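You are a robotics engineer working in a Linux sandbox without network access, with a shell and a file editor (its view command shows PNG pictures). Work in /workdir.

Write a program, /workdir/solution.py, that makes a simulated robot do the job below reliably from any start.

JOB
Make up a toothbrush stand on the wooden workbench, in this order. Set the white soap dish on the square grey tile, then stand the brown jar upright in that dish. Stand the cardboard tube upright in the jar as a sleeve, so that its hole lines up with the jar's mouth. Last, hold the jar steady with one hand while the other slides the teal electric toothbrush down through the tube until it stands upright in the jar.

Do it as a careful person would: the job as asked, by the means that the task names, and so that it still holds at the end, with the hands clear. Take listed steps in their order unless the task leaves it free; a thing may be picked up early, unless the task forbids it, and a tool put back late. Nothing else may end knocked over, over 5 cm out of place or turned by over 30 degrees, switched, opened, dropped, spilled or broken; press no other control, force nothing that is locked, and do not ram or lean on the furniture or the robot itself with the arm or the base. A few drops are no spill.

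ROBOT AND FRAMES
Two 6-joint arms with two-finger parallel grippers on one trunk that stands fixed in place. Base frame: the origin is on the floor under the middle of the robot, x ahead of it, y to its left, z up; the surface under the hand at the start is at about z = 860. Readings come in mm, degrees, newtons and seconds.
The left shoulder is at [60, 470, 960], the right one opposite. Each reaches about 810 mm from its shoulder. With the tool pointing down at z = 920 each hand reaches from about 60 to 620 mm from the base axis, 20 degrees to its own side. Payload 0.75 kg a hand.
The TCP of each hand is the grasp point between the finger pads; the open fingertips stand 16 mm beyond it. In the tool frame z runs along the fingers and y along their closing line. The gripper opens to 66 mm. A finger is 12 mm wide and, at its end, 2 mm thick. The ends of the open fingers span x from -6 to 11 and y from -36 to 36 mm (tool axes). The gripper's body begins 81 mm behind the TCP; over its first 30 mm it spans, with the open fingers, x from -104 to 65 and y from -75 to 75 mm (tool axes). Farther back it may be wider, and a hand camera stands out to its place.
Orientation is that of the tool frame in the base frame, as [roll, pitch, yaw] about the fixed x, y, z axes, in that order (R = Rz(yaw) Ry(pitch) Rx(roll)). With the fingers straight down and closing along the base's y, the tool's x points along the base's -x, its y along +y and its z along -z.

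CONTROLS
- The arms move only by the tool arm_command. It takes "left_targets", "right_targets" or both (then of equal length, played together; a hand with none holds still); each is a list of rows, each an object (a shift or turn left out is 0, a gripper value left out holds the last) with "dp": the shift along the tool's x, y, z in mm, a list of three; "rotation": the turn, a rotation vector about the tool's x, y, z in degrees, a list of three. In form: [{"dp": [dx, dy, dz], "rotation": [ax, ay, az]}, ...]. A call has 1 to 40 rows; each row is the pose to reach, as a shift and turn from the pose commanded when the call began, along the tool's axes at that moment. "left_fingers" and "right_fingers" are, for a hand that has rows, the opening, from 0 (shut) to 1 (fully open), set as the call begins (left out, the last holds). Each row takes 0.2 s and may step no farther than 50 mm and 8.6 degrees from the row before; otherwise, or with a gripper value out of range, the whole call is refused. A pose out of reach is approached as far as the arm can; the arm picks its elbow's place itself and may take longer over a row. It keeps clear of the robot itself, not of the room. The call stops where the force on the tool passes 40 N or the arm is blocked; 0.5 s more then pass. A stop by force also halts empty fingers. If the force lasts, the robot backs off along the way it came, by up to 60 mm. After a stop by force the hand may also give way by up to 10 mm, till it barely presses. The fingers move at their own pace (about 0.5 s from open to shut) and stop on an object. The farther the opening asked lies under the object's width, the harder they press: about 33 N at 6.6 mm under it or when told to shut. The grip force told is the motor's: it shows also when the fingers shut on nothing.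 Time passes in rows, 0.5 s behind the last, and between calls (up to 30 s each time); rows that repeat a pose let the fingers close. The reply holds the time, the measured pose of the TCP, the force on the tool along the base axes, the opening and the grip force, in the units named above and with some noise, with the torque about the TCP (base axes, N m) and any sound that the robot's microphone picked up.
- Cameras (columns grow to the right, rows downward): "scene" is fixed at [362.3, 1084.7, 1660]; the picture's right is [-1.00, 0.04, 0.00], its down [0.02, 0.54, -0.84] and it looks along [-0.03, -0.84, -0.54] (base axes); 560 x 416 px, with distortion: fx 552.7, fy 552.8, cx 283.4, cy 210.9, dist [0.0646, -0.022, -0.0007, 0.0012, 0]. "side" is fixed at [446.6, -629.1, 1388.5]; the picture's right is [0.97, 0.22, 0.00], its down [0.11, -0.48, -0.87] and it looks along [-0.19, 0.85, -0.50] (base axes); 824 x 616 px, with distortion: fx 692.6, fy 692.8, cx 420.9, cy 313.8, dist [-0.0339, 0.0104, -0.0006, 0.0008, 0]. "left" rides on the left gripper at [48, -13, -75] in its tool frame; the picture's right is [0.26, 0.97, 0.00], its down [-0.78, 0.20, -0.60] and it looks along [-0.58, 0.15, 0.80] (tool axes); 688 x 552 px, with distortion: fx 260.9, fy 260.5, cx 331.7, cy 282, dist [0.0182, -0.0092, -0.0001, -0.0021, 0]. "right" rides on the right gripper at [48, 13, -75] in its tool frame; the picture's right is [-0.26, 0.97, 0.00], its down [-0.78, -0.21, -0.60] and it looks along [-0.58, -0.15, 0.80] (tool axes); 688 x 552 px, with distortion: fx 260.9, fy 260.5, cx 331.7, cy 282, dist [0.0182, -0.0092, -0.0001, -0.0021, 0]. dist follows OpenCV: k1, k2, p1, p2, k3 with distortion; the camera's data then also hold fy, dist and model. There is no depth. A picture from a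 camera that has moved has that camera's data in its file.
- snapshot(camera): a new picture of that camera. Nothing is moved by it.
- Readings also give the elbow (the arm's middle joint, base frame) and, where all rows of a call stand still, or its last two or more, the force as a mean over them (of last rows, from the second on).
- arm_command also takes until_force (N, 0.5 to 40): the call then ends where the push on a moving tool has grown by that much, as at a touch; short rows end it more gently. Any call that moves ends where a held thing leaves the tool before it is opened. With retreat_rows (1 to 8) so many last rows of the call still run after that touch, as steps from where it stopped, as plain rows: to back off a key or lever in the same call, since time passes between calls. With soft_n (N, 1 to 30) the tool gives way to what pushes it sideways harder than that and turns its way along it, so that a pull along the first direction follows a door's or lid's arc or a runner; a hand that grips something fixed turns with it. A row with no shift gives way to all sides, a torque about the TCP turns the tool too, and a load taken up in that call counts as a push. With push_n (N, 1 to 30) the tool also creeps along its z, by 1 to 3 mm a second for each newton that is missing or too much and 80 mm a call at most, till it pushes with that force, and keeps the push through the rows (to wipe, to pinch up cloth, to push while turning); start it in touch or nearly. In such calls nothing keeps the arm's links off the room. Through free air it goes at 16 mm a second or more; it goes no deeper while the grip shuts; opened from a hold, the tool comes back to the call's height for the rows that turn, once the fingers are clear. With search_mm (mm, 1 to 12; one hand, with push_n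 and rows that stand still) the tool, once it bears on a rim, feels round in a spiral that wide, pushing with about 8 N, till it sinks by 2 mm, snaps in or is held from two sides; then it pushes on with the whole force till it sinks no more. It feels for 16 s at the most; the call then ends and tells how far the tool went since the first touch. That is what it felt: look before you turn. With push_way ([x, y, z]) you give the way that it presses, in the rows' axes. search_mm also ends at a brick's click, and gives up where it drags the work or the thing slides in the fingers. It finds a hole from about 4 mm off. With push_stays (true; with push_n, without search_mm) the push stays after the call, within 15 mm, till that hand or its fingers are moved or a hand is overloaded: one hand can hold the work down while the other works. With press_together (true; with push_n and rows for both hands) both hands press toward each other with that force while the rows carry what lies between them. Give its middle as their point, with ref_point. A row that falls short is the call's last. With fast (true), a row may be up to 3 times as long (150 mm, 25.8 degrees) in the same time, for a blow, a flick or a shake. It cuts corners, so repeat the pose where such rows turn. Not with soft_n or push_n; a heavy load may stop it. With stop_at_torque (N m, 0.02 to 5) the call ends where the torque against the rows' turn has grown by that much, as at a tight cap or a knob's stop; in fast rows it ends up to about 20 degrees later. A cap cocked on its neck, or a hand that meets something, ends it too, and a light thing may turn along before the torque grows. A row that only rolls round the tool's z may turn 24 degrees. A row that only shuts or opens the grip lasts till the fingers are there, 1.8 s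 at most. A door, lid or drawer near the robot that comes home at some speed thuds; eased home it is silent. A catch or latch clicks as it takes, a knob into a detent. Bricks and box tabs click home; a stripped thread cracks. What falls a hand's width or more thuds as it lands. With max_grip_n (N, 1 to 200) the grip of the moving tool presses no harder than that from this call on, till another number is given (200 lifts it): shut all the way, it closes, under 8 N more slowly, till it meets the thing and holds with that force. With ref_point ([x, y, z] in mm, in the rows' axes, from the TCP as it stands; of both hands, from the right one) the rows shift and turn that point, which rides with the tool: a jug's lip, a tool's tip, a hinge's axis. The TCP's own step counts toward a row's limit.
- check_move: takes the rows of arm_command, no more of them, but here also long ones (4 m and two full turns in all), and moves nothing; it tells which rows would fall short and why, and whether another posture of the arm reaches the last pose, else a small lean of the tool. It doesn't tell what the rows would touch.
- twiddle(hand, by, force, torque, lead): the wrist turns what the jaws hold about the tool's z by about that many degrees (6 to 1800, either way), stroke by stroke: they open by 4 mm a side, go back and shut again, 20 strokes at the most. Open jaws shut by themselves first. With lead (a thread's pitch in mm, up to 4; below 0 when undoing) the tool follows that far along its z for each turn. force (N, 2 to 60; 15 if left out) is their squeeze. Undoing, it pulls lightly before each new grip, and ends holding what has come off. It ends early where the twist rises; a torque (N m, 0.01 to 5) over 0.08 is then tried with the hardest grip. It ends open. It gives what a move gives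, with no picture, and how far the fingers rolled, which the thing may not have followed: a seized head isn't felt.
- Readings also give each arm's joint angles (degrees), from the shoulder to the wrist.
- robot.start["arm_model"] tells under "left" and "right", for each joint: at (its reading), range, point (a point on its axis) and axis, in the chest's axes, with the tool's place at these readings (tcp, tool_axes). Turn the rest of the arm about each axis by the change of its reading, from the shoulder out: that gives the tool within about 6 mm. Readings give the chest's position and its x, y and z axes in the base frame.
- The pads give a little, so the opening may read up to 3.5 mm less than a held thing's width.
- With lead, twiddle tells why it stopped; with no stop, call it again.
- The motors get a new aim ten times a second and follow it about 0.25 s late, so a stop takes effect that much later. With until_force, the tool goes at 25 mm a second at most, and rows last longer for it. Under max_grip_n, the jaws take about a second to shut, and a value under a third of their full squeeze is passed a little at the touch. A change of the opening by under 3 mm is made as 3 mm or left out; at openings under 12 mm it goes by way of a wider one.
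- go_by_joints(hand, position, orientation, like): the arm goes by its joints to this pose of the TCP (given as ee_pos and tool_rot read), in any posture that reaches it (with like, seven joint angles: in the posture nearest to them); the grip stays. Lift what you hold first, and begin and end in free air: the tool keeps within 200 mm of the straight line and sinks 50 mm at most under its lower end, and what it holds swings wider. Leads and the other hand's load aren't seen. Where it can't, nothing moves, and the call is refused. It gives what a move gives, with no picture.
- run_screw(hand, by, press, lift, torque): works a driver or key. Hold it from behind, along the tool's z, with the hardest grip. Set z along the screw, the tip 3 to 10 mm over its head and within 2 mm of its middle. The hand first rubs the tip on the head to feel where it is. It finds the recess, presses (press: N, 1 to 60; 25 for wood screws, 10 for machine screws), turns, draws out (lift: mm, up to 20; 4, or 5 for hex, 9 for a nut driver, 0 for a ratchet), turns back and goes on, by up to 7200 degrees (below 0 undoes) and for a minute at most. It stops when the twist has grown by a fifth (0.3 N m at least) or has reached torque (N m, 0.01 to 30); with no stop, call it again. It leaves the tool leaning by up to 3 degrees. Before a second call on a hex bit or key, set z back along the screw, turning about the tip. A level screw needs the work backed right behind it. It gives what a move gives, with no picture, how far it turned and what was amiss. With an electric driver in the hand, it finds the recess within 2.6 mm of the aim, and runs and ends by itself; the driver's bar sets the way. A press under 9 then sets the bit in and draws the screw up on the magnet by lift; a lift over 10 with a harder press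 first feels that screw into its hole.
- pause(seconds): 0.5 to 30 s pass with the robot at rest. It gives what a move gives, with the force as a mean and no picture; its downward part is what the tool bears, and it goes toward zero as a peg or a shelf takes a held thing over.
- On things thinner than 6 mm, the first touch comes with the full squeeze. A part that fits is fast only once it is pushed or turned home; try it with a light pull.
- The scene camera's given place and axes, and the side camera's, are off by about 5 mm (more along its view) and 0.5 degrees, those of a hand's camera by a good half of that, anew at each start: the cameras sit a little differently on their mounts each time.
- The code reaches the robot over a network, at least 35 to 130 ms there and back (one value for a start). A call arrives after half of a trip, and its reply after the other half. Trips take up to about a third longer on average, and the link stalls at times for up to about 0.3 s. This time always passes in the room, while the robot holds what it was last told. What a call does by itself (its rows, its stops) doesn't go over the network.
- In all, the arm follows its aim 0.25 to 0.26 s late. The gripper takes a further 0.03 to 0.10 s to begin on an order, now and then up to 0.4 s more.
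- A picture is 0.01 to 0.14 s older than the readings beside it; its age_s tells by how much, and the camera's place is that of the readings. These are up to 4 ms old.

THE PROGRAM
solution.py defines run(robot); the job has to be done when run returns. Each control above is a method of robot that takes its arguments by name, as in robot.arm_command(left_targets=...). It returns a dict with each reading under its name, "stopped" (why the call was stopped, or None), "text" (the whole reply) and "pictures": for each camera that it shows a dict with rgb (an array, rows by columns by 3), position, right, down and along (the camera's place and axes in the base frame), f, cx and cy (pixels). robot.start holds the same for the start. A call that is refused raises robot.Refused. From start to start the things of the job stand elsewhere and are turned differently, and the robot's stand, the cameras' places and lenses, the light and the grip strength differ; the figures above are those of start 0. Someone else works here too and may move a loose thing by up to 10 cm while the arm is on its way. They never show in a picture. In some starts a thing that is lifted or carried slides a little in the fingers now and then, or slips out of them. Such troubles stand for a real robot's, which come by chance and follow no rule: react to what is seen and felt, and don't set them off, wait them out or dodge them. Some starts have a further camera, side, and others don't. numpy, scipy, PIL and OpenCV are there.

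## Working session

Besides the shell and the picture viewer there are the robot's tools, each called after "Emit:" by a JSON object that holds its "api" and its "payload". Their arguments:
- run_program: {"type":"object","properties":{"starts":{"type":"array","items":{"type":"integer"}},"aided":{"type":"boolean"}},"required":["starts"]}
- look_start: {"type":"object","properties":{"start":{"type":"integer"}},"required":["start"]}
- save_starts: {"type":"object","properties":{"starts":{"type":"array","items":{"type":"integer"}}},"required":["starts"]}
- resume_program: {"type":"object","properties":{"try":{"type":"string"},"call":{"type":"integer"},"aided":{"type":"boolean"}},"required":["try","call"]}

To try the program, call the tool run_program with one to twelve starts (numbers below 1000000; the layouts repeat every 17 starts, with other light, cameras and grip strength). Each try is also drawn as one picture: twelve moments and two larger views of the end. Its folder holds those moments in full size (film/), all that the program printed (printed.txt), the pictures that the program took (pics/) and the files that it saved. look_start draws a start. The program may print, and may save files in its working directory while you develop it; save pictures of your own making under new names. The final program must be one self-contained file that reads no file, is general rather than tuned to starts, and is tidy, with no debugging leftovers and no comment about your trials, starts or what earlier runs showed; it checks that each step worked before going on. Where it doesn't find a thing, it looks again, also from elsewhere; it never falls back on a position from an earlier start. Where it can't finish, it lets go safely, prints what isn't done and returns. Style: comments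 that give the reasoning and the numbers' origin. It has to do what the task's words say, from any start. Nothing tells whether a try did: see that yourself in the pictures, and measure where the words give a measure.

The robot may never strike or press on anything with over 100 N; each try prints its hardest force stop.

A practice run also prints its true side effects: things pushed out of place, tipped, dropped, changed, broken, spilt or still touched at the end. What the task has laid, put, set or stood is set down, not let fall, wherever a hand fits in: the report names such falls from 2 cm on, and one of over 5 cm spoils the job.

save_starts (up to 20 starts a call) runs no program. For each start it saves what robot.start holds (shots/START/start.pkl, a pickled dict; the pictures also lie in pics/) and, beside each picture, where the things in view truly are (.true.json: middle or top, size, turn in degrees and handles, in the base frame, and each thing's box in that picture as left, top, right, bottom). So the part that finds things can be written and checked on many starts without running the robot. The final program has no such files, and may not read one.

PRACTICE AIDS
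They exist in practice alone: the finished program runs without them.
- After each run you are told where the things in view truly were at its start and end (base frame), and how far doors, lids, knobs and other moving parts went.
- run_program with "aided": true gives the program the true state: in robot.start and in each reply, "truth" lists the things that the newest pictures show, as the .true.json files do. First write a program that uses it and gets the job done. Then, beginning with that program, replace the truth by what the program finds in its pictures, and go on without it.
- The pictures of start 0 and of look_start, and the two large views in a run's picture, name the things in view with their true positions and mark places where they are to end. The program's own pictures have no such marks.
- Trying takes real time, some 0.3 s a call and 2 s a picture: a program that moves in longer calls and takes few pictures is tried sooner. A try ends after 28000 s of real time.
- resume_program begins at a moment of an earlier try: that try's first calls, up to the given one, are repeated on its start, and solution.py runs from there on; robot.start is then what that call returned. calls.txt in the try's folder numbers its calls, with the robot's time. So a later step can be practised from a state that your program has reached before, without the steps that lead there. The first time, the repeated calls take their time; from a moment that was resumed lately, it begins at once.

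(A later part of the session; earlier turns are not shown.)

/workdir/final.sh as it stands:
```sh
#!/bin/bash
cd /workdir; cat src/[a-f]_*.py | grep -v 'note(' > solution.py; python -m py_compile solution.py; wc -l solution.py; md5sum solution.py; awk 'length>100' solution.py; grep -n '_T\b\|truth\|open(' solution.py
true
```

Emit:
{"api": "run_program", "payload": {"starts": [1700,1702,1703,1704], "aided": true}}

```text
start 1700: the program ran to its end; ended at 447 s after 289 calls; force stops 0; side effects: none; picture: runs/020_start1700/film.png
truly, at the start (base frame, mm): soap dish middle [337.0, -115.0, 871.0], turned 115.0 degrees; spare floor tile middle [432.0, 163.0, 864.0], turned 61.0 degrees; refill jar middle [370.0, 4.0, 897.0], turned 7.0 degrees; cardboard roll core middle [375.0, 320.0, 880.0], turned 90.0 degrees; electric toothbrush middle [455.0, 355.0, 971.0], turned 161.0 degrees; soap blank middle [537.0, -25.0, 869.0], turned -126.0 degrees; soap blank middle [562.0, -135.0, 869.0], turned -103.0 degrees; soap end middle [571.0, 200.0, 865.0], turned -114.0 degrees; soap blank middle [547.0, -220.0, 869.0], turned -62.0 degrees; soap end middle [582.0, 80.0, 865.0], turned -69.0 degrees; soap end middle [580.0, 140.0, 865.0], turned -64.0 degrees; scaled tap aerator middle [580.0, 350.0, 867.0], turned -90.0 degrees; travel soap case lid middle [526.0, -330.0, 891.0], turned to -0.0 degrees (shut 0.0, open 100.0); travel soap case middle [527.0, -330.0, 874.0], turned -90.0 degrees
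truly, at the end (base frame, mm): soap dish middle [432.0, 161.0, 879.0], turned 161.0 degrees; spare floor tile middle [432.0, 163.0, 864.0], turned 61.0 degrees; refill jar middle [424.0, 164.0, 909.0], turned 44.0 degrees; cardboard roll core middle [423.0, 162.0, 921.0], turned -26.0 degrees; electric toothbrush middle [424.0, 162.0, 987.0], turned 110.0 degrees; jaw of peg one middle [295.0, -485.0, 865.0], turned to -0.0 degrees (shut 0.0, open 16.0); spring clothes peg middle [301.0, -491.0, 865.0], turned -103.0 degrees; jaw of peg four middle [334.0, -486.0, 865.0], turned to -0.0 degrees (shut 0.0, open 16.0); spring clothes peg middle [341.0, -491.0, 865.0], turned -99.0 degrees; jaw of peg two middle [294.0, -586.0, 865.0], turned to -0.0 degrees (shut 0.0, open 16.0); spring clothes peg middle [301.0, -591.0, 865.0], turned -98.0 degrees; jaw of peg five middle [334.0, -586.0, 865.0], turned to -0.0 degrees (shut 0.0, open 16.0); spring clothes peg middle [341.0, -591.0, 865.0], turned -98.0 degrees; jaw of peg three middle [294.0, -686.0, 865.0], turned to -0.0 degrees (shut 0.0, open 16.0); spring clothes peg middle [301.0, -690.0, 865.0], turned -90.0 degrees; travel soap case lid middle [526.0, -330.0, 891.0], turned to -0.0 degrees (shut 0.0, open 100.0)
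truly, parts that move: travel soap case lid turns from 0 (shut) to 100 (open) degrees: -0 at the start, -0 to -0 on the way, -0 at the end; jaw of peg one turns from 0 (shut) to 16 (open) degrees: -0 at the start, -0 to -0 on the way, -0 at the end; jaw of peg four turns from 0 (shut) to 16 (open) degrees: -0 at the start, -0 to -0 on the way, -0 at the end; jaw of peg two turns from 0 (shut) to 16 (open) degrees: -0 at the start, -0 to -0 on the way, -0 at the end; jaw of peg five turns from 0 (shut) to 16 (open) degrees: -0 at the start, -0 to -0 on the way, -0 at the end; jaw of peg three turns from 0 (shut) to 16 (open) degrees: -0 at the start, -0 to -0 on the way, -0 at the end; jaw of peg six turns from 0 (shut) to 16 (open) degrees: -0 at the start, -0 to -0 on the way, -0 at the end; soap press lever turns from 0 (shut) to 62 (open) degrees: -0 at the start, -0 to -0 on the way, -0 at the end
Setback: the jar has been moved
The toothbrush stand is made up.

start 1702: the program ran to its end; ended at 393 s after 253 calls; force stops 0; side effects: none; picture: runs/020_start1702/film.png
truly, at the start (base frame, mm): soap dish middle [270.0, -57.0, 871.0], turned 98.0 degrees; spare floor tile middle [301.0, 162.0, 864.0], turned 180.0 degrees; refill jar middle [434.0, -23.0, 897.0], turned -70.0 degrees; cardboard roll core middle [375.0, 320.0, 880.0], turned 90.0 degrees; electric toothbrush middle [497.0, 443.0, 971.0], turned -75.0 degrees; jaw of peg one middle [294.0, -485.0, 865.0], turned to -0.0 degrees (shut 0.0, open 16.0); spring clothes peg middle [301.0, -491.0, 865.0], turned -103.0 degrees; jaw of peg four middle [334.0, -486.0, 865.0], turned to -0.0 degrees (shut 0.0, open 16.0); spring clothes peg middle [341.0, -491.0, 865.0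], turned -99.0 degrees; jaw of peg two middle [294.0, -586.0, 865.0], turned to -0.0 degrees (shut 0.0, open 16.0); spring clothes peg middle [301.0, -591.0, 865.0], turned -98.0 degrees; jaw of peg five middle [334.0, -586.0, 865.0], turned to -0.0 degrees (shut 0.0, open 16.0); spring clothes peg middle [341.0, -591.0, 865.0], turned -98.0 degrees; spring clothes peg middle [301.0, -691.0, 865.0], turned -90.0 degrees; jaw of peg three middle [293.0, -686.0, 865.0], turned to -0.0 degrees (shut 0.0, open 16.0); jaw of peg six middle [333.0, -687.0, 865.0], turned to -0.0 degrees (shut 0.0, open 16.0)
truly, at the end (base frame, mm): soap dish middle [301.0, 163.0, 879.0], turned 111.0 degrees; spare floor tile middle [301.0, 162.0, 864.0], turned 180.0 degrees; refill jar middle [301.0, 164.0, 909.0], turned -65.0 degrees; cardboard roll core middle [303.0, 163.0, 921.0], turned -95.0 degrees; electric toothbrush middle [303.0, 160.0, 987.0], turned -142.0 degrees; jaw of peg one middle [294.0, -485.0, 865.0], turned to -0.0 degrees (shut 0.0, open 16.0); spring clothes peg middle [301.0, -491.0, 865.0], turned -103.0 degrees; jaw of peg four middle [334.0, -486.0, 865.0], turned to -0.0 degrees (shut 0.0, open 16.0); spring clothes peg middle [341.0, -491.0, 865.0], turned -99.0 degrees; jaw of peg two middle [294.0, -586.0, 865.0], turned to -0.0 degrees (shut 0.0, open 16.0); spring clothes peg middle [301.0, -591.0, 865.0], turned -98.0 degrees; jaw of peg five middle [334.0, -586.0, 865.0], turned to -0.0 degrees (shut 0.0, open 16.0); spring clothes peg middle [341.0, -591.0, 865.0], turned -98.0 degrees; jaw of peg three middle [293.0, -686.0, 865.0], turned to -0.0 degrees (shut 0.0, open 16.0); spring clothes peg middle [301.0, -691.0, 865.0], turned -90.0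 degrees; travel soap case lid middle [525.0, -330.0, 891.0], turned to -0.0 degrees (shut 0.0, open 100.0)
truly, parts that move: jaw of peg one turns from 0 (shut) to 16 (open) degrees: -0 at the start, -0 to -0 on the way, -0 at the end; jaw of peg four turns from 0 (shut) to 16 (open) degrees: -0 at the start, -0 to -0 on the way, -0 at the end; jaw of peg two turns from 0 (shut) to 16 (open) degrees: -0 at the start, -0 to -0 on the way, -0 at the end; jaw of peg five turns from 0 (shut) to 16 (open) degrees: -0 at the start, -0 to -0 on the way, -0 at the end; jaw of peg three turns from 0 (shut) to 16 (open) degrees: -0 at the start, -0 to -0 on the way, -0 at the end; jaw of peg six turns from 0 (shut) to 16 (open) degrees: -0 at the start, -0 to -0 on the way, -0 at the end; travel soap case lid turns from 0 (shut) to 100 (open) degrees: -0 at the start, -0 to -0 on the way, -0 at the end; soap press lever turns from 0 (shut) to 62 (open) degrees: -0 at the start, -0 to -0 on the way, -0 at the end
The toothbrush stand is made up.

start 1703: the program ran to its end; ended at 417 s after 278 calls; force stops 0; side effects: none; picture: runs/020_start1703/film.png
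truly, at the start (base frame, mm): soap dish middle [320.0, -92.0, 871.0], turned -88.0 degrees; spare floor tile middle [316.0, 115.0, 864.0], turned -61.0 degrees; refill jar middle [434.0, -81.0, 897.0], turned 151.0 degrees; cardboard roll core middle [375.0, 270.0, 880.0], turned 90.0 degrees; electric toothbrush middle [486.0, 255.0, 971.0], turned -114.0 degrees; soap blank middle [537.0, -75.0, 869.0], turned -126.0 degrees; soap blank middle [562.0, -185.0, 869.0], turned -103.0 degrees; soap end middle [571.0, 150.0, 865.0], turned -114.0 degrees; soap blank middle [547.0, -270.0, 869.0], turned -62.0 degrees; soap end middle [580.0, 90.0, 865.0], turned -64.0 degrees; soap end middle [582.0, 30.0, 865.0], turned -69.0 degrees; scaled tap aerator middle [580.0, 300.0, 867.0], turned -90.0 degrees; travel soap case lid middle [526.0, -380.0, 891.0], turned to -0.0 degrees (shut 0.0, open 100.0)
truly, at the end (base frame, mm): soap dish middle [317.0, 114.0, 879.0], turned -60.0 degrees; spare floor tile middle [316.0, 115.0, 864.0], turned -61.0 degrees; refill jar middle [316.0, 116.0, 909.0], turned 178.0 degrees; cardboard roll core middle [317.0, 115.0, 921.0], turned -105.0 degrees; electric toothbrush middle [319.0, 113.0, 987.0], turned -143.0 degrees; jaw of peg one middle [295.0, -535.0, 865.0], turned to -0.0 degrees (shut 0.0, open 16.0); spring clothes peg middle [301.0, -541.0, 865.0], turned -103.0 degrees; jaw of peg four middle [334.0, -536.0, 865.0], turned to -0.0 degrees (shut 0.0, open 16.0); spring clothes peg middle [341.0, -541.0, 865.0], turned -99.0 degrees; jaw of peg two middle [294.0, -636.0, 865.0], turned to -0.0 degrees (shut 0.0, open 16.0); spring clothes peg middle [301.0, -641.0, 865.0], turned -98.0 degrees; jaw of peg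 five middle [334.0, -636.0, 865.0], turned to -0.0 degrees (shut 0.0, open 16.0); spring clothes peg middle [341.0, -641.0, 865.0], turned -98.0 degrees; travel soap case lid middle [526.0, -380.0, 891.0], turned to -0.0 degrees (shut 0.0, open 100.0); travel soap case middle [527.0, -380.0, 874.0], turned -90.0 degrees; scaled shower rose middle [557.0, 480.0, 871.0], turned -90.0 degrees
truly, parts that move: travel soap case lid turns from 0 (shut) to 100 (open) degrees: -0 at the start, -0 to -0 on the way, -0 at the end; jaw of peg one turns from 0 (shut) to 16 (open) degrees: -0 at the start, -0 to -0 on the way, -0 at the end; jaw of peg four turns from 0 (shut) to 16 (open) degrees: -0 at the start, -0 to -0 on the way, -0 at the end; jaw of peg two turns from 0 (shut) to 16 (open) degrees: -0 at the start, -0 to -0 on the way, -0 at the end; jaw of peg five turns from 0 (shut) to 16 (open) degrees: -0 at the start, -0 to -0 on the way, -0 at the end; soap press lever turns from 0 (shut) to 62 (open) degrees: -0 at the start, -0 to -0 on the way, -0 at the end; soap press die slides from 0 (shut) to 28 (open) mm: 0 at the start, 0 to 0 on the way, 0 at the end; soap press tray slides from 0 (shut) to 85 (open) mm: 0 at the start, 0 to 0 on the way, 0 at the end
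Setback: the dish has been moved
The toothbrush stand is made up.

start 1704: the program ran to its end; ended at 400 s after 259 calls; force stops 0; side effects: none; picture: runs/020_start1704/film.png
truly, at the start (base frame, mm): soap dish middle [299.0, -56.0, 871.0], turned -173.0 degrees; spare floor tile middle [355.0, 124.0, 864.0], turned -3.0 degrees; refill jar middle [446.0, -140.0, 897.0], turned -156.0 degrees; cardboard roll core middle [375.0, 270.0, 880.0], turned 90.0 degrees; electric toothbrush middle [489.0, 283.0, 971.0], turned -36.0 degrees; soap blank middle [537.0, -75.0, 869.0], turned -126.0 degrees; soap blank middle [562.0, -185.0, 869.0], turned -103.0 degrees; soap blank middle [547.0, -270.0, 869.0], turned -62.0 degrees; soap end middle [582.0, 30.0, 865.0], turned -69.0 degrees; soap end middle [571.0, 150.0, 865.0], turned -114.0 degrees; soap end middle [580.0, 90.0, 865.0], turned -64.0 degrees; travel soap case lid middle [526.0, -380.0, 891.0], turned to -0.0 degrees (shut 0.0, open 100.0)
truly, at the end (base frame, mm): soap dish middle [355.0, 124.0, 879.0], turned -160.0 degrees; spare floor tile middle [355.0, 124.0, 864.0], turned -3.0 degrees; refill jar middle [357.0, 124.0, 909.0], turned -144.0 degrees; cardboard roll core middle [355.0, 124.0, 921.0], turned -95.0 degrees; electric toothbrush middle [356.0, 121.0, 987.0], turned -77.0 degrees; jaw of peg one middle [295.0, -535.0, 865.0], turned to -0.0 degrees (shut 0.0, open 16.0); spring clothes peg middle [301.0, -541.0, 865.0], turned -103.0 degrees; jaw of peg four middle [334.0, -536.0, 865.0], turned to -0.0 degrees (shut 0.0, open 16.0); spring clothes peg middle [341.0, -541.0, 865.0], turned -99.0 degrees; jaw of peg two middle [294.0, -636.0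, 865.0], turned to -0.0 degrees (shut 0.0, open 16.0); spring clothes peg middle [301.0, -641.0, 865.0], turned -98.0 degrees; jaw of peg five middle [334.0, -636.0, 865.0], turned to -0.0 degrees (shut 0.0, open 16.0); spring clothes peg middle [341.0, -641.0, 865.0], turned -98.0 degrees; travel soap case lid middle [526.0, -380.0, 891.0], turned to -0.0 degrees (shut 0.0, open 100.0); travel soap case middle [527.0, -380.0, 874.0], turned -90.0 degrees; scaled shower rose middle [557.0, 480.0, 871.0], turned -90.0 degrees
truly, parts that move: travel soap case lid turns from 0 (shut) to 100 (open) degrees: -0 at the start, -0 to -0 on the way, -0 at the end; jaw of peg one turns from 0 (shut) to 16 (open) degrees: -0 at the start, -0 to -0 on the way, -0 at the end; jaw of peg four turns from 0 (shut) to 16 (open) degrees: -0 at the start, -0 to -0 on the way, -0 at the end; jaw of peg two turns from 0 (shut) to 16 (open) degrees: -0 at the start, -0 to -0 on the way, -0 at the end; jaw of peg five turns from 0 (shut) to 16 (open) degrees: -0 at the start, -0 to -0 on the way, -0 at the end; soap press lever turns from 0 (shut) to 62 (open) degrees: -0 at the start, -0 to -0 on the way, -0 at the end; soap press die slides from 0 (shut) to 28 (open) mm: 0 at the start, 0 to 0 on the way, 0 at the end; soap press tray slides from 0 (shut) to 85 (open) mm: 0 at the start, 0 to 0 on the way, 0 at the end
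The toothbrush stand is made up.
```

```bash
cd /workdir; cp final_v1.py solution.py; python bias.py 'runs/020*'; python an.py runs/020* | cut -c1-200; grep -n 'jar' runs/020_start1700/notes.txt | cut -c1-170 | sed -n 1,40p
```

```text
       est.miss  guide err  load err   true hover  true mid   last down gap  after release  end
jar 4
 mean [-0.4 -0.1 -1.  -0.8 -1.8 -0.9  0.5  0.2  0.5  0.2 -0.3  0.2  1.3 -1.8  0.5 -1.8  1.5]
 std  [0.6 0.6 2.5 1.9 2.1 1.7 0.5 0.4 0.5 0.4 0.3 0.7 1.4 2.5 1.1 3.8 1.1]
 max  [1.2 1.2 4.7 3.7 4.9 3.4 1.  1.  1.  1.  0.7 1.  3.5 6.  2.  8.  3. ]
tube 4
 mean [-0.1  0.7 -1.5 -0.6 -1.4 -1.1 -0.2  1.  -0.5 -0.2 -0.2 -0.6  1.1  0.  -0.8  0.  -1. ]
 std  [0.7 0.9 2.4 1.9 2.6 2.1 0.4 0.7 1.1 1.3 0.9 0.5 0.5 1.  0.8 1.6 0.7]
 max  [1.  2.  5.1 3.5 5.6 4.2 1.  2.  2.  2.  1.6 1.2 1.9 1.  2.  2.  2. ]
brush 4
 mean [-0.9 -0.3 -1.1 -1.4 -1.8 -1.4  0.  -0.2  0.5 -0.2 -0.2 -1.2  1.5  1.  -2.   1.  -2. ]
 std  [1.1 0.9 2.3 1.7 2.3 2.4 0.7 1.1 0.9 0.4 0.5 0.8 0.6 0.7 1.2 0.7 1.2]
 max  [2.  1.2 4.9 3.7 5.1 4.8 1.  2.  2.  1.  0.7 2.1 2.5 2.  3.  2.  3. ]
== runs/020_start1700 290 fmax 27
   86 MOVED jar [370.   4. 897.]->[454.   3. 897.] tilt 0 since 85
   92 review jar 0.13 0.14 318 [0.4 0.1]
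   92 search jar [76.7 68. 23.8 22. ] 0.77 [454.9 -0.5 897.5] 0 ('T', [454, 3, 897, 0])
   92 !! Setback: the jar has been moved
   130 MOVED jar [434. 161. 909.]->[431. 161. 909.] tilt 0 since 129
   131 MOVED jar [431. 161. 909.]->[426. 163. 909.] tilt 0 since 130
== runs/020_start1702 254 fmax 28
== runs/020_start1703 279 fmax 31
   36 MOVED dish [320. -92. 871.]->[ 312. -110.  871.] tilt 0 since 35
   37 MOVED dish [ 312. -110.  871.]->[ 288. -165.  871.] tilt 0 since 36
   42 review dish 0.08 0.12 273 [2.6 1.8]
   42 search dish [93.8 88. 23.5 22.6] 0.94 [ 287.6 -165.3 870.6] 0 ('T', [288, -165, 871, 0])
   42 !! Setback: the dish has been moved
== runs/020_start1704 260 fmax 28
3:#31 search jar [85.4 77.7 27.  25.5] 0.85 [371.3   0.6 897.5] 0 ('T', [370, 4, 897, 0])
19:#81 plan jar 0.3 left 48 [[69, 32, 88, -58, 50, 95], [54, 17, 111, -66, 42, 102]]
21:#86 review jar 0.79 0.8 257 [-0.1 -0.3]
22:#92 review jar 0.13 0.14 318 [0.4 0.1]
23:#92 search jar [76.7 68.  23.8 22. ] 0.77 [454.9  -0.5 897.5] 0 ('T', [454, 3, 897, 0])
24:#92 !! Setback: the jar has been moved
25:#92 plan jar 0.4 left 48 [[59, 36, 81, -54, 38, 78], [54, 17, 111, -66, 42, 102]]
27:#97 review jar 0.76 0.77 256 [-0.1  0. ]
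28:#102 review jar 0.82 0.83 320 [-0.1 -0.1]
29:#108 review jar 0.75 0.72 42 [-0.6  0.1]
30:#109 at jar [-0.1  0.6 -0.5] [454.8  -0.5 897.6] ('T', [454, 3, 897, 0])
31:#115 load jar 62.0 0.83 [ 0.5 -0.3  0.6 -0.4 -0.5 -0. ] [456.    0.9 914.8] ('T', [455, 4, 915, 1])
32:#124 load jar 62.0 0.89 [-1.2 -0.1 -0.3 -0.1  0.8  0. ] [433.1 158.6 936.9] ('T', [433, 162, 937, 1])
35:#127 down jar 6.9 [ 0.3 -0.2  0.7] 62.0
36:#128 down jar -0.1 [-0.4 -1.  -0.1] 62.0
37:#136 stands jar 0.83 [-7.6  1.3  0.2  0.1  0.5 -0. ] [426.4 159.6 909.9] ('T', [426, 163, 909, 0])
46:#176 review jar 0.78 0.8 210 [ 0.1 -0.3]
65:#236 review jar 0.7 0.75 141 [ 0.3 -0.3]
66:#241 review jar 0.69 0.69 146 [-0.3 -0.3]
67:#248 at jar [0.2 0.4 0.9] [426.5 159.2 909.8] ('T', [426, 163, 909, 0])
79:#284 stands jar 0.75 [-1.7  1.2 -0.   0.2 -0.3  0. ] [424.6 160.3 909.8] ('T', [424, 164, 909, 0])
```

```bash
cd /workdir; cat cl.py | head -20; python cl.py runs/020_start1700 125 134 left jar | cut -c1-230
```

```text
import pickle,sys
L=pickle.load(open(sys.argv[1]+'/log.pkl','rb')); h=sys.argv[4]; name=dict(tile='spare floor tile',dish='soap dish',jar='refill jar',tube='cardboard roll core',brush='electric toothbrush')[sys.argv[5]]
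for i,(n,k,r) in list(enumerate(L))[int(sys.argv[2]):int(sys.argv[3])]:
    t={t['name']:t for t in r.get('truth',[])}.get(name,{})
    if n!='snapshot': print(i,{a:b for a,b in k.items() if 'targets' not in a},[(a[0],len(k[a])) for a in k if 'targets' in a],r.get(h+'_ee_pos'),r.get(h+'_gripper_width'),r.get(h+'_contact_force'),t.get('centre'),t.get('tilt'))
125 {} [('l', 4)] [434.4, 166.8, 932.8] 62.0 [-6.4, 9.9, 1.3] [434.0, 162.0, 933.0] 0
126 {} [('l', 7)] [434.3, 166.5, 917.7] 62.0 [1.8, -3.5, 5.3] [433.0, 162.0, 917.0] 0
127 {} [('l', 7)] [433.7, 165.7, 910.0] 62.0 [-2.3, 1.5, 4.6] [433.0, 161.0, 910.0] 0
128 {} [('l', 4)] [433.7, 165.6, 910.0] 62.0 [-2.9, 2.4, 4.6] [433.0, 161.0, 910.0] 0
129 {'max_grip_n': 200, 'left_fingers': 1.0} [('l', 5)] [434.4, 165.3, 910.8] 66.0 [1.1, -1.9, 1.4] [434.0, 161.0, 909.0] 0
130 {} [('l', 11)] [421.4, 163.8, 912.7] 66.0 [9.9, -12.2, -5.3] [431.0, 161.0, 909.0] 0
131 {} [('l', 13)] [382.0, 164.2, 958.5] 66.0 [9.4, -12.4, -3.1] [426.0, 163.0, 909.0] 0
```

```bash
cd /workdir; ./final.sh
```

```text
1496 solution.py
362f2ac1714dba1f68cafb719573a663  solution.py
```

Emit:
{"api": "run_program", "payload": {"starts": [1706,1707,1708,1709,1710,1711]}}

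```text
start 1706: the program ran to its end; ended at 443 s after 281 calls; force stops 0; side effects: none; picture: runs/021_start1706/film.png
truly, at the start (base frame, mm): soap dish middle [423.0, -30.0, 871.0], turned 180.0 degrees; spare floor tile middle [402.0, 173.0, 864.0], turned 88.0 degrees; refill jar middle [458.0, -147.0, 897.0], turned 65.0 degrees; cardboard roll core middle [375.0, 320.0, 880.0], turned 90.0 degrees; electric toothbrush middle [394.0, 415.0, 971.0], turned -47.0 degrees; soap blank middle [537.0, -25.0, 869.0], turned -126.0 degrees; soap blank middle [562.0, -135.0, 869.0], turned -103.0 degrees; soap blank middle [547.0, -220.0, 869.0], turned -62.0 degrees; soap end middle [571.0, 200.0, 865.0], turned -114.0 degrees; soap end middle [580.0, 140.0, 865.0], turned -64.0 degrees; soap end middle [582.0, 80.0, 865.0], turned -69.0 degrees; travel soap case lid middle [525.0, -330.0, 891.0], turned to -0.0 degrees (shut 0.0, open 100.0); travel soap case middle [527.0, -330.0, 874.0], turned -90.0 degrees
truly, at the end (base frame, mm): soap dish middle [403.0, 173.0, 879.0], turned -170.0 degrees; spare floor tile middle [402.0, 173.0, 864.0], turned 88.0 degrees; refill jar middle [402.0, 173.0, 909.0], turned 109.0 degrees; cardboard roll core middle [402.0, 172.0, 921.0], turned -84.0 degrees; electric toothbrush middle [402.0, 170.0, 987.0], turned -92.0 degrees; jaw of peg one middle [294.0, -485.0, 865.0], turned to -0.0 degrees (shut 0.0, open 16.0); spring clothes peg middle [301.0, -491.0, 865.0], turned -103.0 degrees; jaw of peg four middle [334.0, -486.0, 865.0], turned to -0.0 degrees (shut 0.0, open 16.0); spring clothes peg middle [341.0, -491.0, 865.0], turned -99.0 degrees; jaw of peg two middle [294.0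, -586.0, 865.0], turned to -0.0 degrees (shut 0.0, open 16.0); spring clothes peg middle [301.0, -591.0, 865.0], turned -98.0 degrees; jaw of peg five middle [334.0, -586.0, 865.0], turned to -0.0 degrees (shut 0.0, open 16.0); spring clothes peg middle [341.0, -591.0, 865.0], turned -98.0 degrees; jaw of peg three middle [293.0, -686.0, 865.0], turned to -0.0 degrees (shut 0.0, open 16.0); spring clothes peg middle [301.0, -691.0, 865.0], turned -90.0 degrees; travel soap case lid middle [525.0, -330.0, 891.0], turned to -0.0 degrees (shut 0.0, open 100.0)
truly, parts that move: travel soap case lid turns from 0 (shut) to 100 (open) degrees: -0 at the start, -0 to -0 on the way, -0 at the end; jaw of peg one turns from 0 (shut) to 16 (open) degrees: -0 at the start, -0 to -0 on the way, -0 at the end; jaw of peg four turns from 0 (shut) to 16 (open) degrees: -0 at the start, -0 to -0 on the way, -0 at the end; jaw of peg two turns from 0 (shut) to 16 (open) degrees: -0 at the start, -0 to -0 on the way, -0 at the end; jaw of peg five turns from 0 (shut) to 16 (open) degrees: -0 at the start, -0 to -0 on the way, -0 at the end; jaw of peg three turns from 0 (shut) to 16 (open) degrees: -0 at the start, -0 to -0 on the way, -0 at the end; jaw of peg six turns from 0 (shut) to 16 (open) degrees: -0 at the start, -0 to -0 on the way, -0 at the end; soap press lever turns from 0 (shut) to 62 (open) degrees: -0 at the start, -0 to -0 on the way, -0 at the end
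The toothbrush stand is made up.

start 1707: the program ran to its end; ended at 409 s after 275 calls; force stops 0; side effects: none; picture: runs/021_start1707/film.png
truly, at the start (base frame, mm): soap dish middle [435.0, -214.0, 871.0], turned 178.0 degrees; spare floor tile middle [420.0, 42.0, 864.0], turned -136.0 degrees; refill jar middle [389.0, -119.0, 897.0], turned -87.0 degrees; cardboard roll core middle [375.0, 220.0, 880.0], turned 90.0 degrees; electric toothbrush middle [494.0, 346.0, 971.0], turned 69.0 degrees; soap blank middle [537.0, -125.0, 869.0], turned -126.0 degrees; soap blank middle [562.0, -235.0, 869.0], turned -103.0 degrees; soap blank middle [547.0, -320.0, 869.0], turned -62.0 degrees; travel soap case lid middle [525.0, -430.0, 891.0], turned to -0.0 degrees (shut 0.0, open 100.0); soap end middle [571.0, 100.0, 865.0], turned -114.0 degrees; soap end middle [582.0, -20.0, 865.0], turned -69.0 degrees; travel soap case middle [527.0, -430.0, 874.0], turned -90.0 degrees; soap end middle [580.0, 40.0, 865.0], turned -64.0 degrees; scaled tap aerator middle [580.0, 250.0, 867.0], turned -90.0 degrees; tap aerator middle [589.0, 290.0, 867.0], turned -90.0 degrees; bobbin middle [592.0, -420.0, 866.0], turned -90.0 degrees
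truly, at the end (base frame, mm): soap dish middle [421.0, 43.0, 879.0], turned 140.0 degrees; spare floor tile middle [420.0, 42.0, 864.0], turned -136.0 degrees; refill jar middle [422.0, 43.0, 909.0], turned -68.0 degrees; cardboard roll core middle [422.0, 43.0, 921.0], turned -93.0 degrees; electric toothbrush middle [423.0, 41.0, 987.0], turned 17.0 degrees; jaw of peg one middle [294.0, -585.0, 865.0], turned to -0.0 degrees (shut 0.0, open 16.0); spring clothes peg middle [301.0, -591.0, 865.0], turned -103.0 degrees; jaw of peg four middle [334.0, -586.0, 865.0], turned to -0.0 degrees (shut 0.0, open 16.0); spring clothes peg middle [341.0, -591.0, 865.0], turned -99.0 degrees; travel soap case lid middle [525.0, -430.0, 891.0], turned to -0.0 degrees (shut 0.0, open 100.0); jaw of peg two middle [294.0, -686.0, 865.0], turned to -0.0 degrees (shut 0.0, open 16.0); spring clothes peg middle [301.0, -691.0, 865.0], turned -98.0 degrees; jaw of peg five middle [334.0, -686.0, 865.0], turned to -0.0 degrees (shut 0.0, open 16.0); travel soap case middle [527.0, -430.0, 874.0], turned -90.0 degrees; spring clothes peg middle [341.0, -691.0, 865.0], turned -98.0 degrees; candle cup middle [297.0, 730.0, 886.0], turned -90.0 degrees
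truly, parts that move: travel soap case lid turns from 0 (shut) to 100 (open) degrees: -0 at the start, -0 to -0 on the way, -0 at the end; jaw of peg one turns from 0 (shut) to 16 (open) degrees: -0 at the start, -0 to -0 on the way, -0 at the end; jaw of peg four turns from 0 (shut) to 16 (open) degrees: -0 at the start, -0 to -0 on the way, -0 at the end; jaw of peg two turns from 0 (shut) to 16 (open) degrees: -0 at the start, -0 to -0 on the way, -0 at the end; jaw of peg five turns from 0 (shut) to 16 (open) degrees: -0 at the start, -0 to -0 on the way, -0 at the end; ultrasonic bath timer turns from 0 (shut) to 240 (open) degrees: 0 at the start, 0 to 0 on the way, 0 at the end; soap press lever turns from 0 (shut) to 62 (open) degrees: -0 at the start, -0 to -0 on the way, -0 at the end; soap press die slides from 0 (shut) to 28 (open) mm: 0 at the start, 0 to 0 on the way, 0 at the end
The toothbrush stand is made up.

start 1708: the program ran to its end; ended at 406 s after 270 calls; force stops 0; side effects: none; picture: runs/021_start1708/film.png
truly, at the start (base frame, mm): soap dish middle [352.0, -106.0, 871.0], turned 94.0 degrees; spare floor tile middle [417.0, 111.0, 864.0], turned -99.0 degrees; refill jar middle [451.0, -32.0, 897.0], turned 167.0 degrees; cardboard roll core middle [375.0, 270.0, 880.0], turned 90.0 degrees; electric toothbrush middle [442.0, 411.0, 971.0], turned -176.0 degrees; soap blank middle [537.0, -75.0, 869.0], turned -126.0 degrees; soap end middle [571.0, 150.0, 865.0], turned -114.0 degrees; soap end middle [580.0, 90.0, 865.0], turned -64.0 degrees; soap blank middle [562.0, -185.0, 869.0], turned -103.0 degrees; scaled tap aerator middle [580.0, 300.0, 867.0], turned -90.0 degrees; soap end middle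 [582.0, 30.0, 865.0], turned -69.0 degrees; soap blank middle [547.0, -270.0, 869.0], turned -62.0 degrees; tap aerator middle [589.0, 340.0, 867.0], turned -90.0 degrees; tap aerator middle [579.0, 380.0, 867.0], turned -90.0 degrees
truly, at the end (base frame, mm): soap dish middle [417.0, 112.0, 879.0], turned 139.0 degrees; spare floor tile middle [417.0, 111.0, 864.0], turned -99.0 degrees; refill jar middle [419.0, 111.0, 909.0], turned -176.0 degrees; cardboard roll core middle [419.0, 112.0, 921.0], turned -94.0 degrees; electric toothbrush middle [420.0, 111.0, 987.0], turned 131.0 degrees; jaw of peg one middle [295.0, -535.0, 865.0], turned to -0.0 degrees (shut 0.0, open 16.0); spring clothes peg middle [301.0, -541.0, 865.0], turned -103.0 degrees; jaw of peg four middle [334.0, -536.0, 865.0], turned to -0.0 degrees (shut 0.0, open 16.0); spring clothes peg middle [341.0, -541.0, 865.0], turned -99.0 degrees; jaw of peg two middle [294.0, -636.0, 865.0], turned to -0.0 degrees (shut 0.0, open 16.0); spring clothes peg middle [301.0, -641.0, 865.0], turned -98.0 degrees; jaw of peg five middle [334.0, -636.0, 865.0], turned to -0.0 degrees (shut 0.0, open 16.0); spring clothes peg middle [341.0, -641.0, 865.0], turned -98.0 degrees; travel soap case lid middle [526.0, -380.0, 891.0], turned to -0.0 degrees (shut 0.0, open 100.0); travel soap case middle [527.0, -380.0, 874.0], turned -90.0 degrees; scaled shower rose middle [557.0, 480.0, 871.0], turned -90.0 degrees
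truly, parts that move: jaw of peg one turns from 0 (shut) to 16 (open) degrees: -0 at the start, -0 to -0 on the way, -0 at the end; jaw of peg four turns from 0 (shut) to 16 (open) degrees: -0 at the start, -0 to -0 on the way, -0 at the end; jaw of peg two turns from 0 (shut) to 16 (open) degrees: -0 at the start, -0 to -0 on the way, -0 at the end; jaw of peg five turns from 0 (shut) to 16 (open) degrees: -0 at the start, -0 to -0 on the way, -0 at the end; travel soap case lid turns from 0 (shut) to 100 (open) degrees: -0 at the start, -0 to -0 on the way, -0 at the end; soap press lever turns from 0 (shut) to 62 (open) degrees: -0 at the start, -0 to -0 on the way, -0 at the end; soap press die slides from 0 (shut) to 28 (open) mm: 0 at the start, 0 to 0 on the way, 0 at the end; soap press tray slides from 0 (shut) to 85 (open) mm: 0 at the start, 0 to 0 on the way, 0 at the end
The toothbrush stand is made up.

start 1709: the program ran to its end; ended at 395 s after 259 calls; force stops 0; side effects: none; picture: runs/021_start1709/film.png
truly, at the start (base frame, mm): soap dish middle [344.0, -160.0, 871.0], turned 78.0 degrees; spare floor tile middle [316.0, 109.0, 864.0], turned 50.0 degrees; refill jar middle [482.0, -159.0, 897.0], turned 91.0 degrees; cardboard roll core middle [375.0, 270.0, 880.0], turned 90.0 degrees; electric toothbrush middle [452.0, 288.0, 971.0], turned 106.0 degrees; soap blank middle [537.0, -75.0, 869.0], turned -126.0 degrees; soap end middle [571.0, 150.0, 865.0], turned -114.0 degrees; soap blank middle [562.0, -185.0, 869.0], turned -103.0 degrees; soap end middle [580.0, 90.0, 865.0], turned -64.0 degrees; soap end middle [582.0, 30.0, 865.0], turned -69.0 degrees; soap blank middle [547.0, -270.0, 869.0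], turned -62.0 degrees; travel soap case lid middle [525.0, -380.0, 891.0], turned to -0.0 degrees (shut 0.0, open 100.0); scaled tap aerator middle [580.0, 300.0, 867.0], turned -90.0 degrees
truly, at the end (base frame, mm): soap dish middle [316.0, 109.0, 879.0], turned 120.0 degrees; spare floor tile middle [316.0, 109.0, 864.0], turned 50.0 degrees; refill jar middle [316.0, 110.0, 909.0], turned 129.0 degrees; cardboard roll core middle [318.0, 110.0, 921.0], turned -105.0 degrees; electric toothbrush middle [318.0, 107.0, 987.0], turned 58.0 degrees; jaw of peg one middle [294.0, -535.0, 865.0], turned to -0.0 degrees (shut 0.0, open 16.0); spring clothes peg middle [301.0, -541.0, 865.0], turned -103.0 degrees; jaw of peg four middle [334.0, -536.0, 865.0], turned to -0.0 degrees (shut 0.0, open 16.0); spring clothes peg middle [341.0, -541.0, 865.0], turned -99.0 degrees; jaw of peg two middle [294.0, -636.0, 865.0], turned to -0.0 degrees (shut 0.0, open 16.0); spring clothes peg middle [301.0, -641.0, 865.0], turned -98.0 degrees; jaw of peg five middle [334.0, -636.0, 865.0], turned to -0.0 degrees (shut 0.0, open 16.0); spring clothes peg middle [341.0, -641.0, 865.0], turned -98.0 degrees; travel soap case lid middle [525.0, -380.0, 891.0], turned to -0.0 degrees (shut 0.0, open 100.0); travel soap case middle [527.0, -380.0, 874.0], turned -90.0 degrees; scaled shower rose middle [557.0, 480.0, 871.0], turned -90.0 degrees
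truly, parts that move: travel soap case lid turns from 0 (shut) to 100 (open) degrees: -0 at the start, -0 to -0 on the way, -0 at the end; jaw of peg one turns from 0 (shut) to 16 (open) degrees: -0 at the start, -0 to -0 on the way, -0 at the end; jaw of peg four turns from 0 (shut) to 16 (open) degrees: -0 at the start, -0 to -0 on the way, -0 at the end; jaw of peg two turns from 0 (shut) to 16 (open) degrees: -0 at the start, -0 to -0 on the way, -0 at the end; jaw of peg five turns from 0 (shut) to 16 (open) degrees: -0 at the start, -0 to -0 on the way, -0 at the end; soap press lever turns from 0 (shut) to 62 (open) degrees: -0 at the start, -0 to -0 on the way, -0 at the end; soap press die slides from 0 (shut) to 28 (open) mm: 0 at the start, 0 to 0 on the way, 0 at the end; soap press tray slides from 0 (shut) to 85 (open) mm: 0 at the start, 0 to 0 on the way, 0 at the end
The toothbrush stand is made up.

start 1710: the program ran to its end; ended at 441 s after 278 calls; force stops 0; side effects: none; picture: runs/021_start1710/film.png
truly, at the start (base frame, mm): soap dish middle [326.0, -220.0, 871.0], turned 153.0 degrees; spare floor tile middle [436.0, 53.0, 864.0], turned -83.0 degrees; refill jar middle [351.0, -92.0, 897.0], turned 156.0 degrees; cardboard roll core middle [375.0, 220.0, 880.0], turned 90.0 degrees; electric toothbrush middle [392.0, 339.0, 971.0], turned -90.0 degrees; soap blank middle [537.0, -125.0, 869.0], turned -126.0 degrees; soap end middle [571.0, 100.0, 865.0], turned -114.0 degrees; soap end middle [580.0, 40.0, 865.0], turned -64.0 degrees; soap blank middle [562.0, -235.0, 869.0], turned -103.0 degrees; soap end middle [582.0, -20.0, 865.0], turned -69.0 degrees; scaled tap aerator middle [580.0, 250.0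, 867.0], turned -90.0 degrees; soap blank middle [547.0, -320.0, 869.0], turned -62.0 degrees
truly, at the end (base frame, mm): soap dish middle [437.0, 54.0, 879.0], turned 70.0 degrees; spare floor tile middle [436.0, 53.0, 864.0], turned -83.0 degrees; refill jar middle [438.0, 55.0, 909.0], turned 178.0 degrees; cardboard roll core middle [438.0, 54.0, 921.0], turned -96.0 degrees; electric toothbrush middle [439.0, 52.0, 987.0], turned -133.0 degrees; jaw of peg one middle [294.0, -585.0, 865.0], turned to -0.0 degrees (shut 0.0, open 16.0); spring clothes peg middle [301.0, -591.0, 865.0], turned -103.0 degrees; jaw of peg four middle [334.0, -586.0, 865.0], turned to -0.0 degrees (shut 0.0, open 16.0); spring clothes peg middle [341.0, -591.0, 865.0], turned -99.0 degrees; travel soap case lid middle [525.0, -430.0, 891.0], turned to -0.0 degrees (shut 0.0, open 100.0); jaw of peg two middle [294.0, -686.0, 865.0], turned to -0.0 degrees (shut 0.0, open 16.0); spring clothes peg middle [301.0, -691.0, 865.0], turned -98.0 degrees; jaw of peg five middle [334.0, -686.0, 865.0], turned to -0.0 degrees (shut 0.0, open 16.0); travel soap case middle [527.0, -430.0, 874.0], turned -90.0 degrees; spring clothes peg middle [341.0, -691.0, 865.0], turned -98.0 degrees; candle cup middle [297.0, 730.0, 886.0], turned -90.0 degrees
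truly, parts that move: jaw of peg one turns from 0 (shut) to 16 (open) degrees: -0 at the start, -0 to -0 on the way, -0 at the end; jaw of peg four turns from 0 (shut) to 16 (open) degrees: -0 at the start, -0 to -0 on the way, -0 at the end; travel soap case lid turns from 0 (shut) to 100 (open) degrees: -0 at the start, -0 to -0 on the way, -0 at the end; jaw of peg two turns from 0 (shut) to 16 (open) degrees: -0 at the start, -0 to -0 on the way, -0 at the end; jaw of peg five turns from 0 (shut) to 16 (open) degrees: -0 at the start, -0 to -0 on the way, -0 at the end; ultrasonic bath timer turns from 0 (shut) to 240 (open) degrees: 0 at the start, 0 to 0 on the way, 0 at the end; soap press lever turns from 0 (shut) to 62 (open) degrees: -0 at the start, -0 to -0 on the way, -0 at the end; soap press die slides from 0 (shut) to 28 (open) mm: 0 at the start, 0 to 0 on the way, 0 at the end
The toothbrush stand is made up.

start 1711: the program ran to its end; ended at 475 s after 314 calls; force stops 0; side effects: none; picture: runs/021_start1711/film.png
truly, at the start (base frame, mm): soap dish middle [413.0, -25.0, 871.0], turned 105.0 degrees; spare floor tile middle [421.0, 150.0, 864.0], turned 88.0 degrees; refill jar middle [443.0, -159.0, 897.0], turned -47.0 degrees; cardboard roll core middle [375.0, 270.0, 880.0], turned 90.0 degrees; electric toothbrush middle [490.0, 348.0, 971.0], turned -17.0 degrees; soap blank middle [537.0, -75.0, 869.0], turned -126.0 degrees; soap end middle [571.0, 150.0, 865.0], turned -114.0 degrees; soap end middle [580.0, 90.0, 865.0], turned -64.0 degrees; soap blank middle [562.0, -185.0, 869.0], turned -103.0 degrees; soap end middle [582.0, 30.0, 865.0], turned -69.0 degrees; soap blank middle [547.0, -270.0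, 869.0], turned -62.0 degrees; scaled tap aerator middle [580.0, 300.0, 867.0], turned -90.0 degrees
truly, at the end (base frame, mm): soap dish middle [421.0, 148.0, 879.0], turned 141.0 degrees; spare floor tile middle [421.0, 150.0, 864.0], turned 88.0 degrees; refill jar middle [422.0, 147.0, 909.0], turned -52.0 degrees; cardboard roll core middle [424.0, 146.0, 921.0], turned -84.0 degrees; electric toothbrush middle [423.0, 144.0, 987.0], turned -64.0 degrees; jaw of peg one middle [295.0, -535.0, 865.0], turned to -0.0 degrees (shut 0.0, open 16.0); spring clothes peg middle [301.0, -541.0, 865.0], turned -103.0 degrees; jaw of peg four middle [334.0, -536.0, 865.0], turned to -0.0 degrees (shut 0.0, open 16.0); spring clothes peg middle [341.0, -541.0, 865.0], turned -99.0 degrees; jaw of peg two middle [294.0, -636.0, 865.0], turned to -0.0 degrees (shut 0.0, open 16.0); spring clothes peg middle [301.0, -641.0, 865.0], turned -98.0 degrees; jaw of peg five middle [334.0, -636.0, 865.0], turned to -0.0 degrees (shut 0.0, open 16.0); spring clothes peg middle [341.0, -641.0, 865.0], turned -98.0 degrees; travel soap case lid middle [526.0, -380.0, 891.0], turned to -0.0 degrees (shut 0.0, open 100.0); travel soap case middle [527.0, -380.0, 874.0], turned -90.0 degrees; scaled shower rose middle [557.0, 480.0, 871.0], turned -90.0 degrees
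truly, parts that move: jaw of peg one turns from 0 (shut) to 16 (open) degrees: -0 at the start, -0 to -0 on the way, -0 at the end; jaw of peg four turns from 0 (shut) to 16 (open) degrees: -0 at the start, -0 to -0 on the way, -0 at the end; jaw of peg two turns from 0 (shut) to 16 (open) degrees: -0 at the start, -0 to -0 on the way, -0 at the end; jaw of peg five turns from 0 (shut) to 16 (open) degrees: -0 at the start, -0 to -0 on the way, -0 at the end; travel soap case lid turns from 0 (shut) to 100 (open) degrees: -0 at the start, -0 to -0 on the way, -0 at the end; soap press lever turns from 0 (shut) to 62 (open) degrees: -0 at the start, -0 to -0 on the way, -0 at the end; soap press die slides from 0 (shut) to 28 (open) mm: 0 at the start, 0 to 0 on the way, 0 at the end; soap press tray slides from 0 (shut) to 85 (open) mm: 0 at the start, 0 to 0 on the way, 0 at the end
Setback: the dish has been moved
Setback: the left arm stopped in row 8 (left hand): the held thing left the tool; the commanded pose is now the 
The toothbrush stand is made up.
```

```bash
cd /workdir; md5sum solution.py final_v1.py runs/021_start1711/solution.py; cat > ends.py <<'EOF'
import sys,glob,re,cv2,numpy as np
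tiles=[]
for d in sorted(sum([glob.glob(p) for p in sys.argv[2:]],[])):
    im=cv2.imread(d+'/film.png')[600:1000,50:590]
    last=cv2.imread(sorted(glob.glob(d+'/film/*.png'))[-1])
    t=cv2.resize(last,(400,300),interpolation=cv2.INTER_AREA)
    cv2.putText(t,d.split('start')[-1],(5,22),0,0.8,(0,255,255),2); tiles.append(t)
while len(tiles)%4: tiles.append(tiles[0]*0)
cv2.imwrite(sys.argv[1],np.vstack([np.hstack(tiles[i:i+4]) for i in range(0,len(tiles),4)]))
EOF
python ends.py ends1.png 'runs/019*' 'runs/021*'
```

```text
362f2ac1714dba1f68cafb719573a663  solution.py
362f2ac1714dba1f68cafb719573a663  final_v1.py
362f2ac1714dba1f68cafb719573a663  runs/021_start1711/solution.py
```

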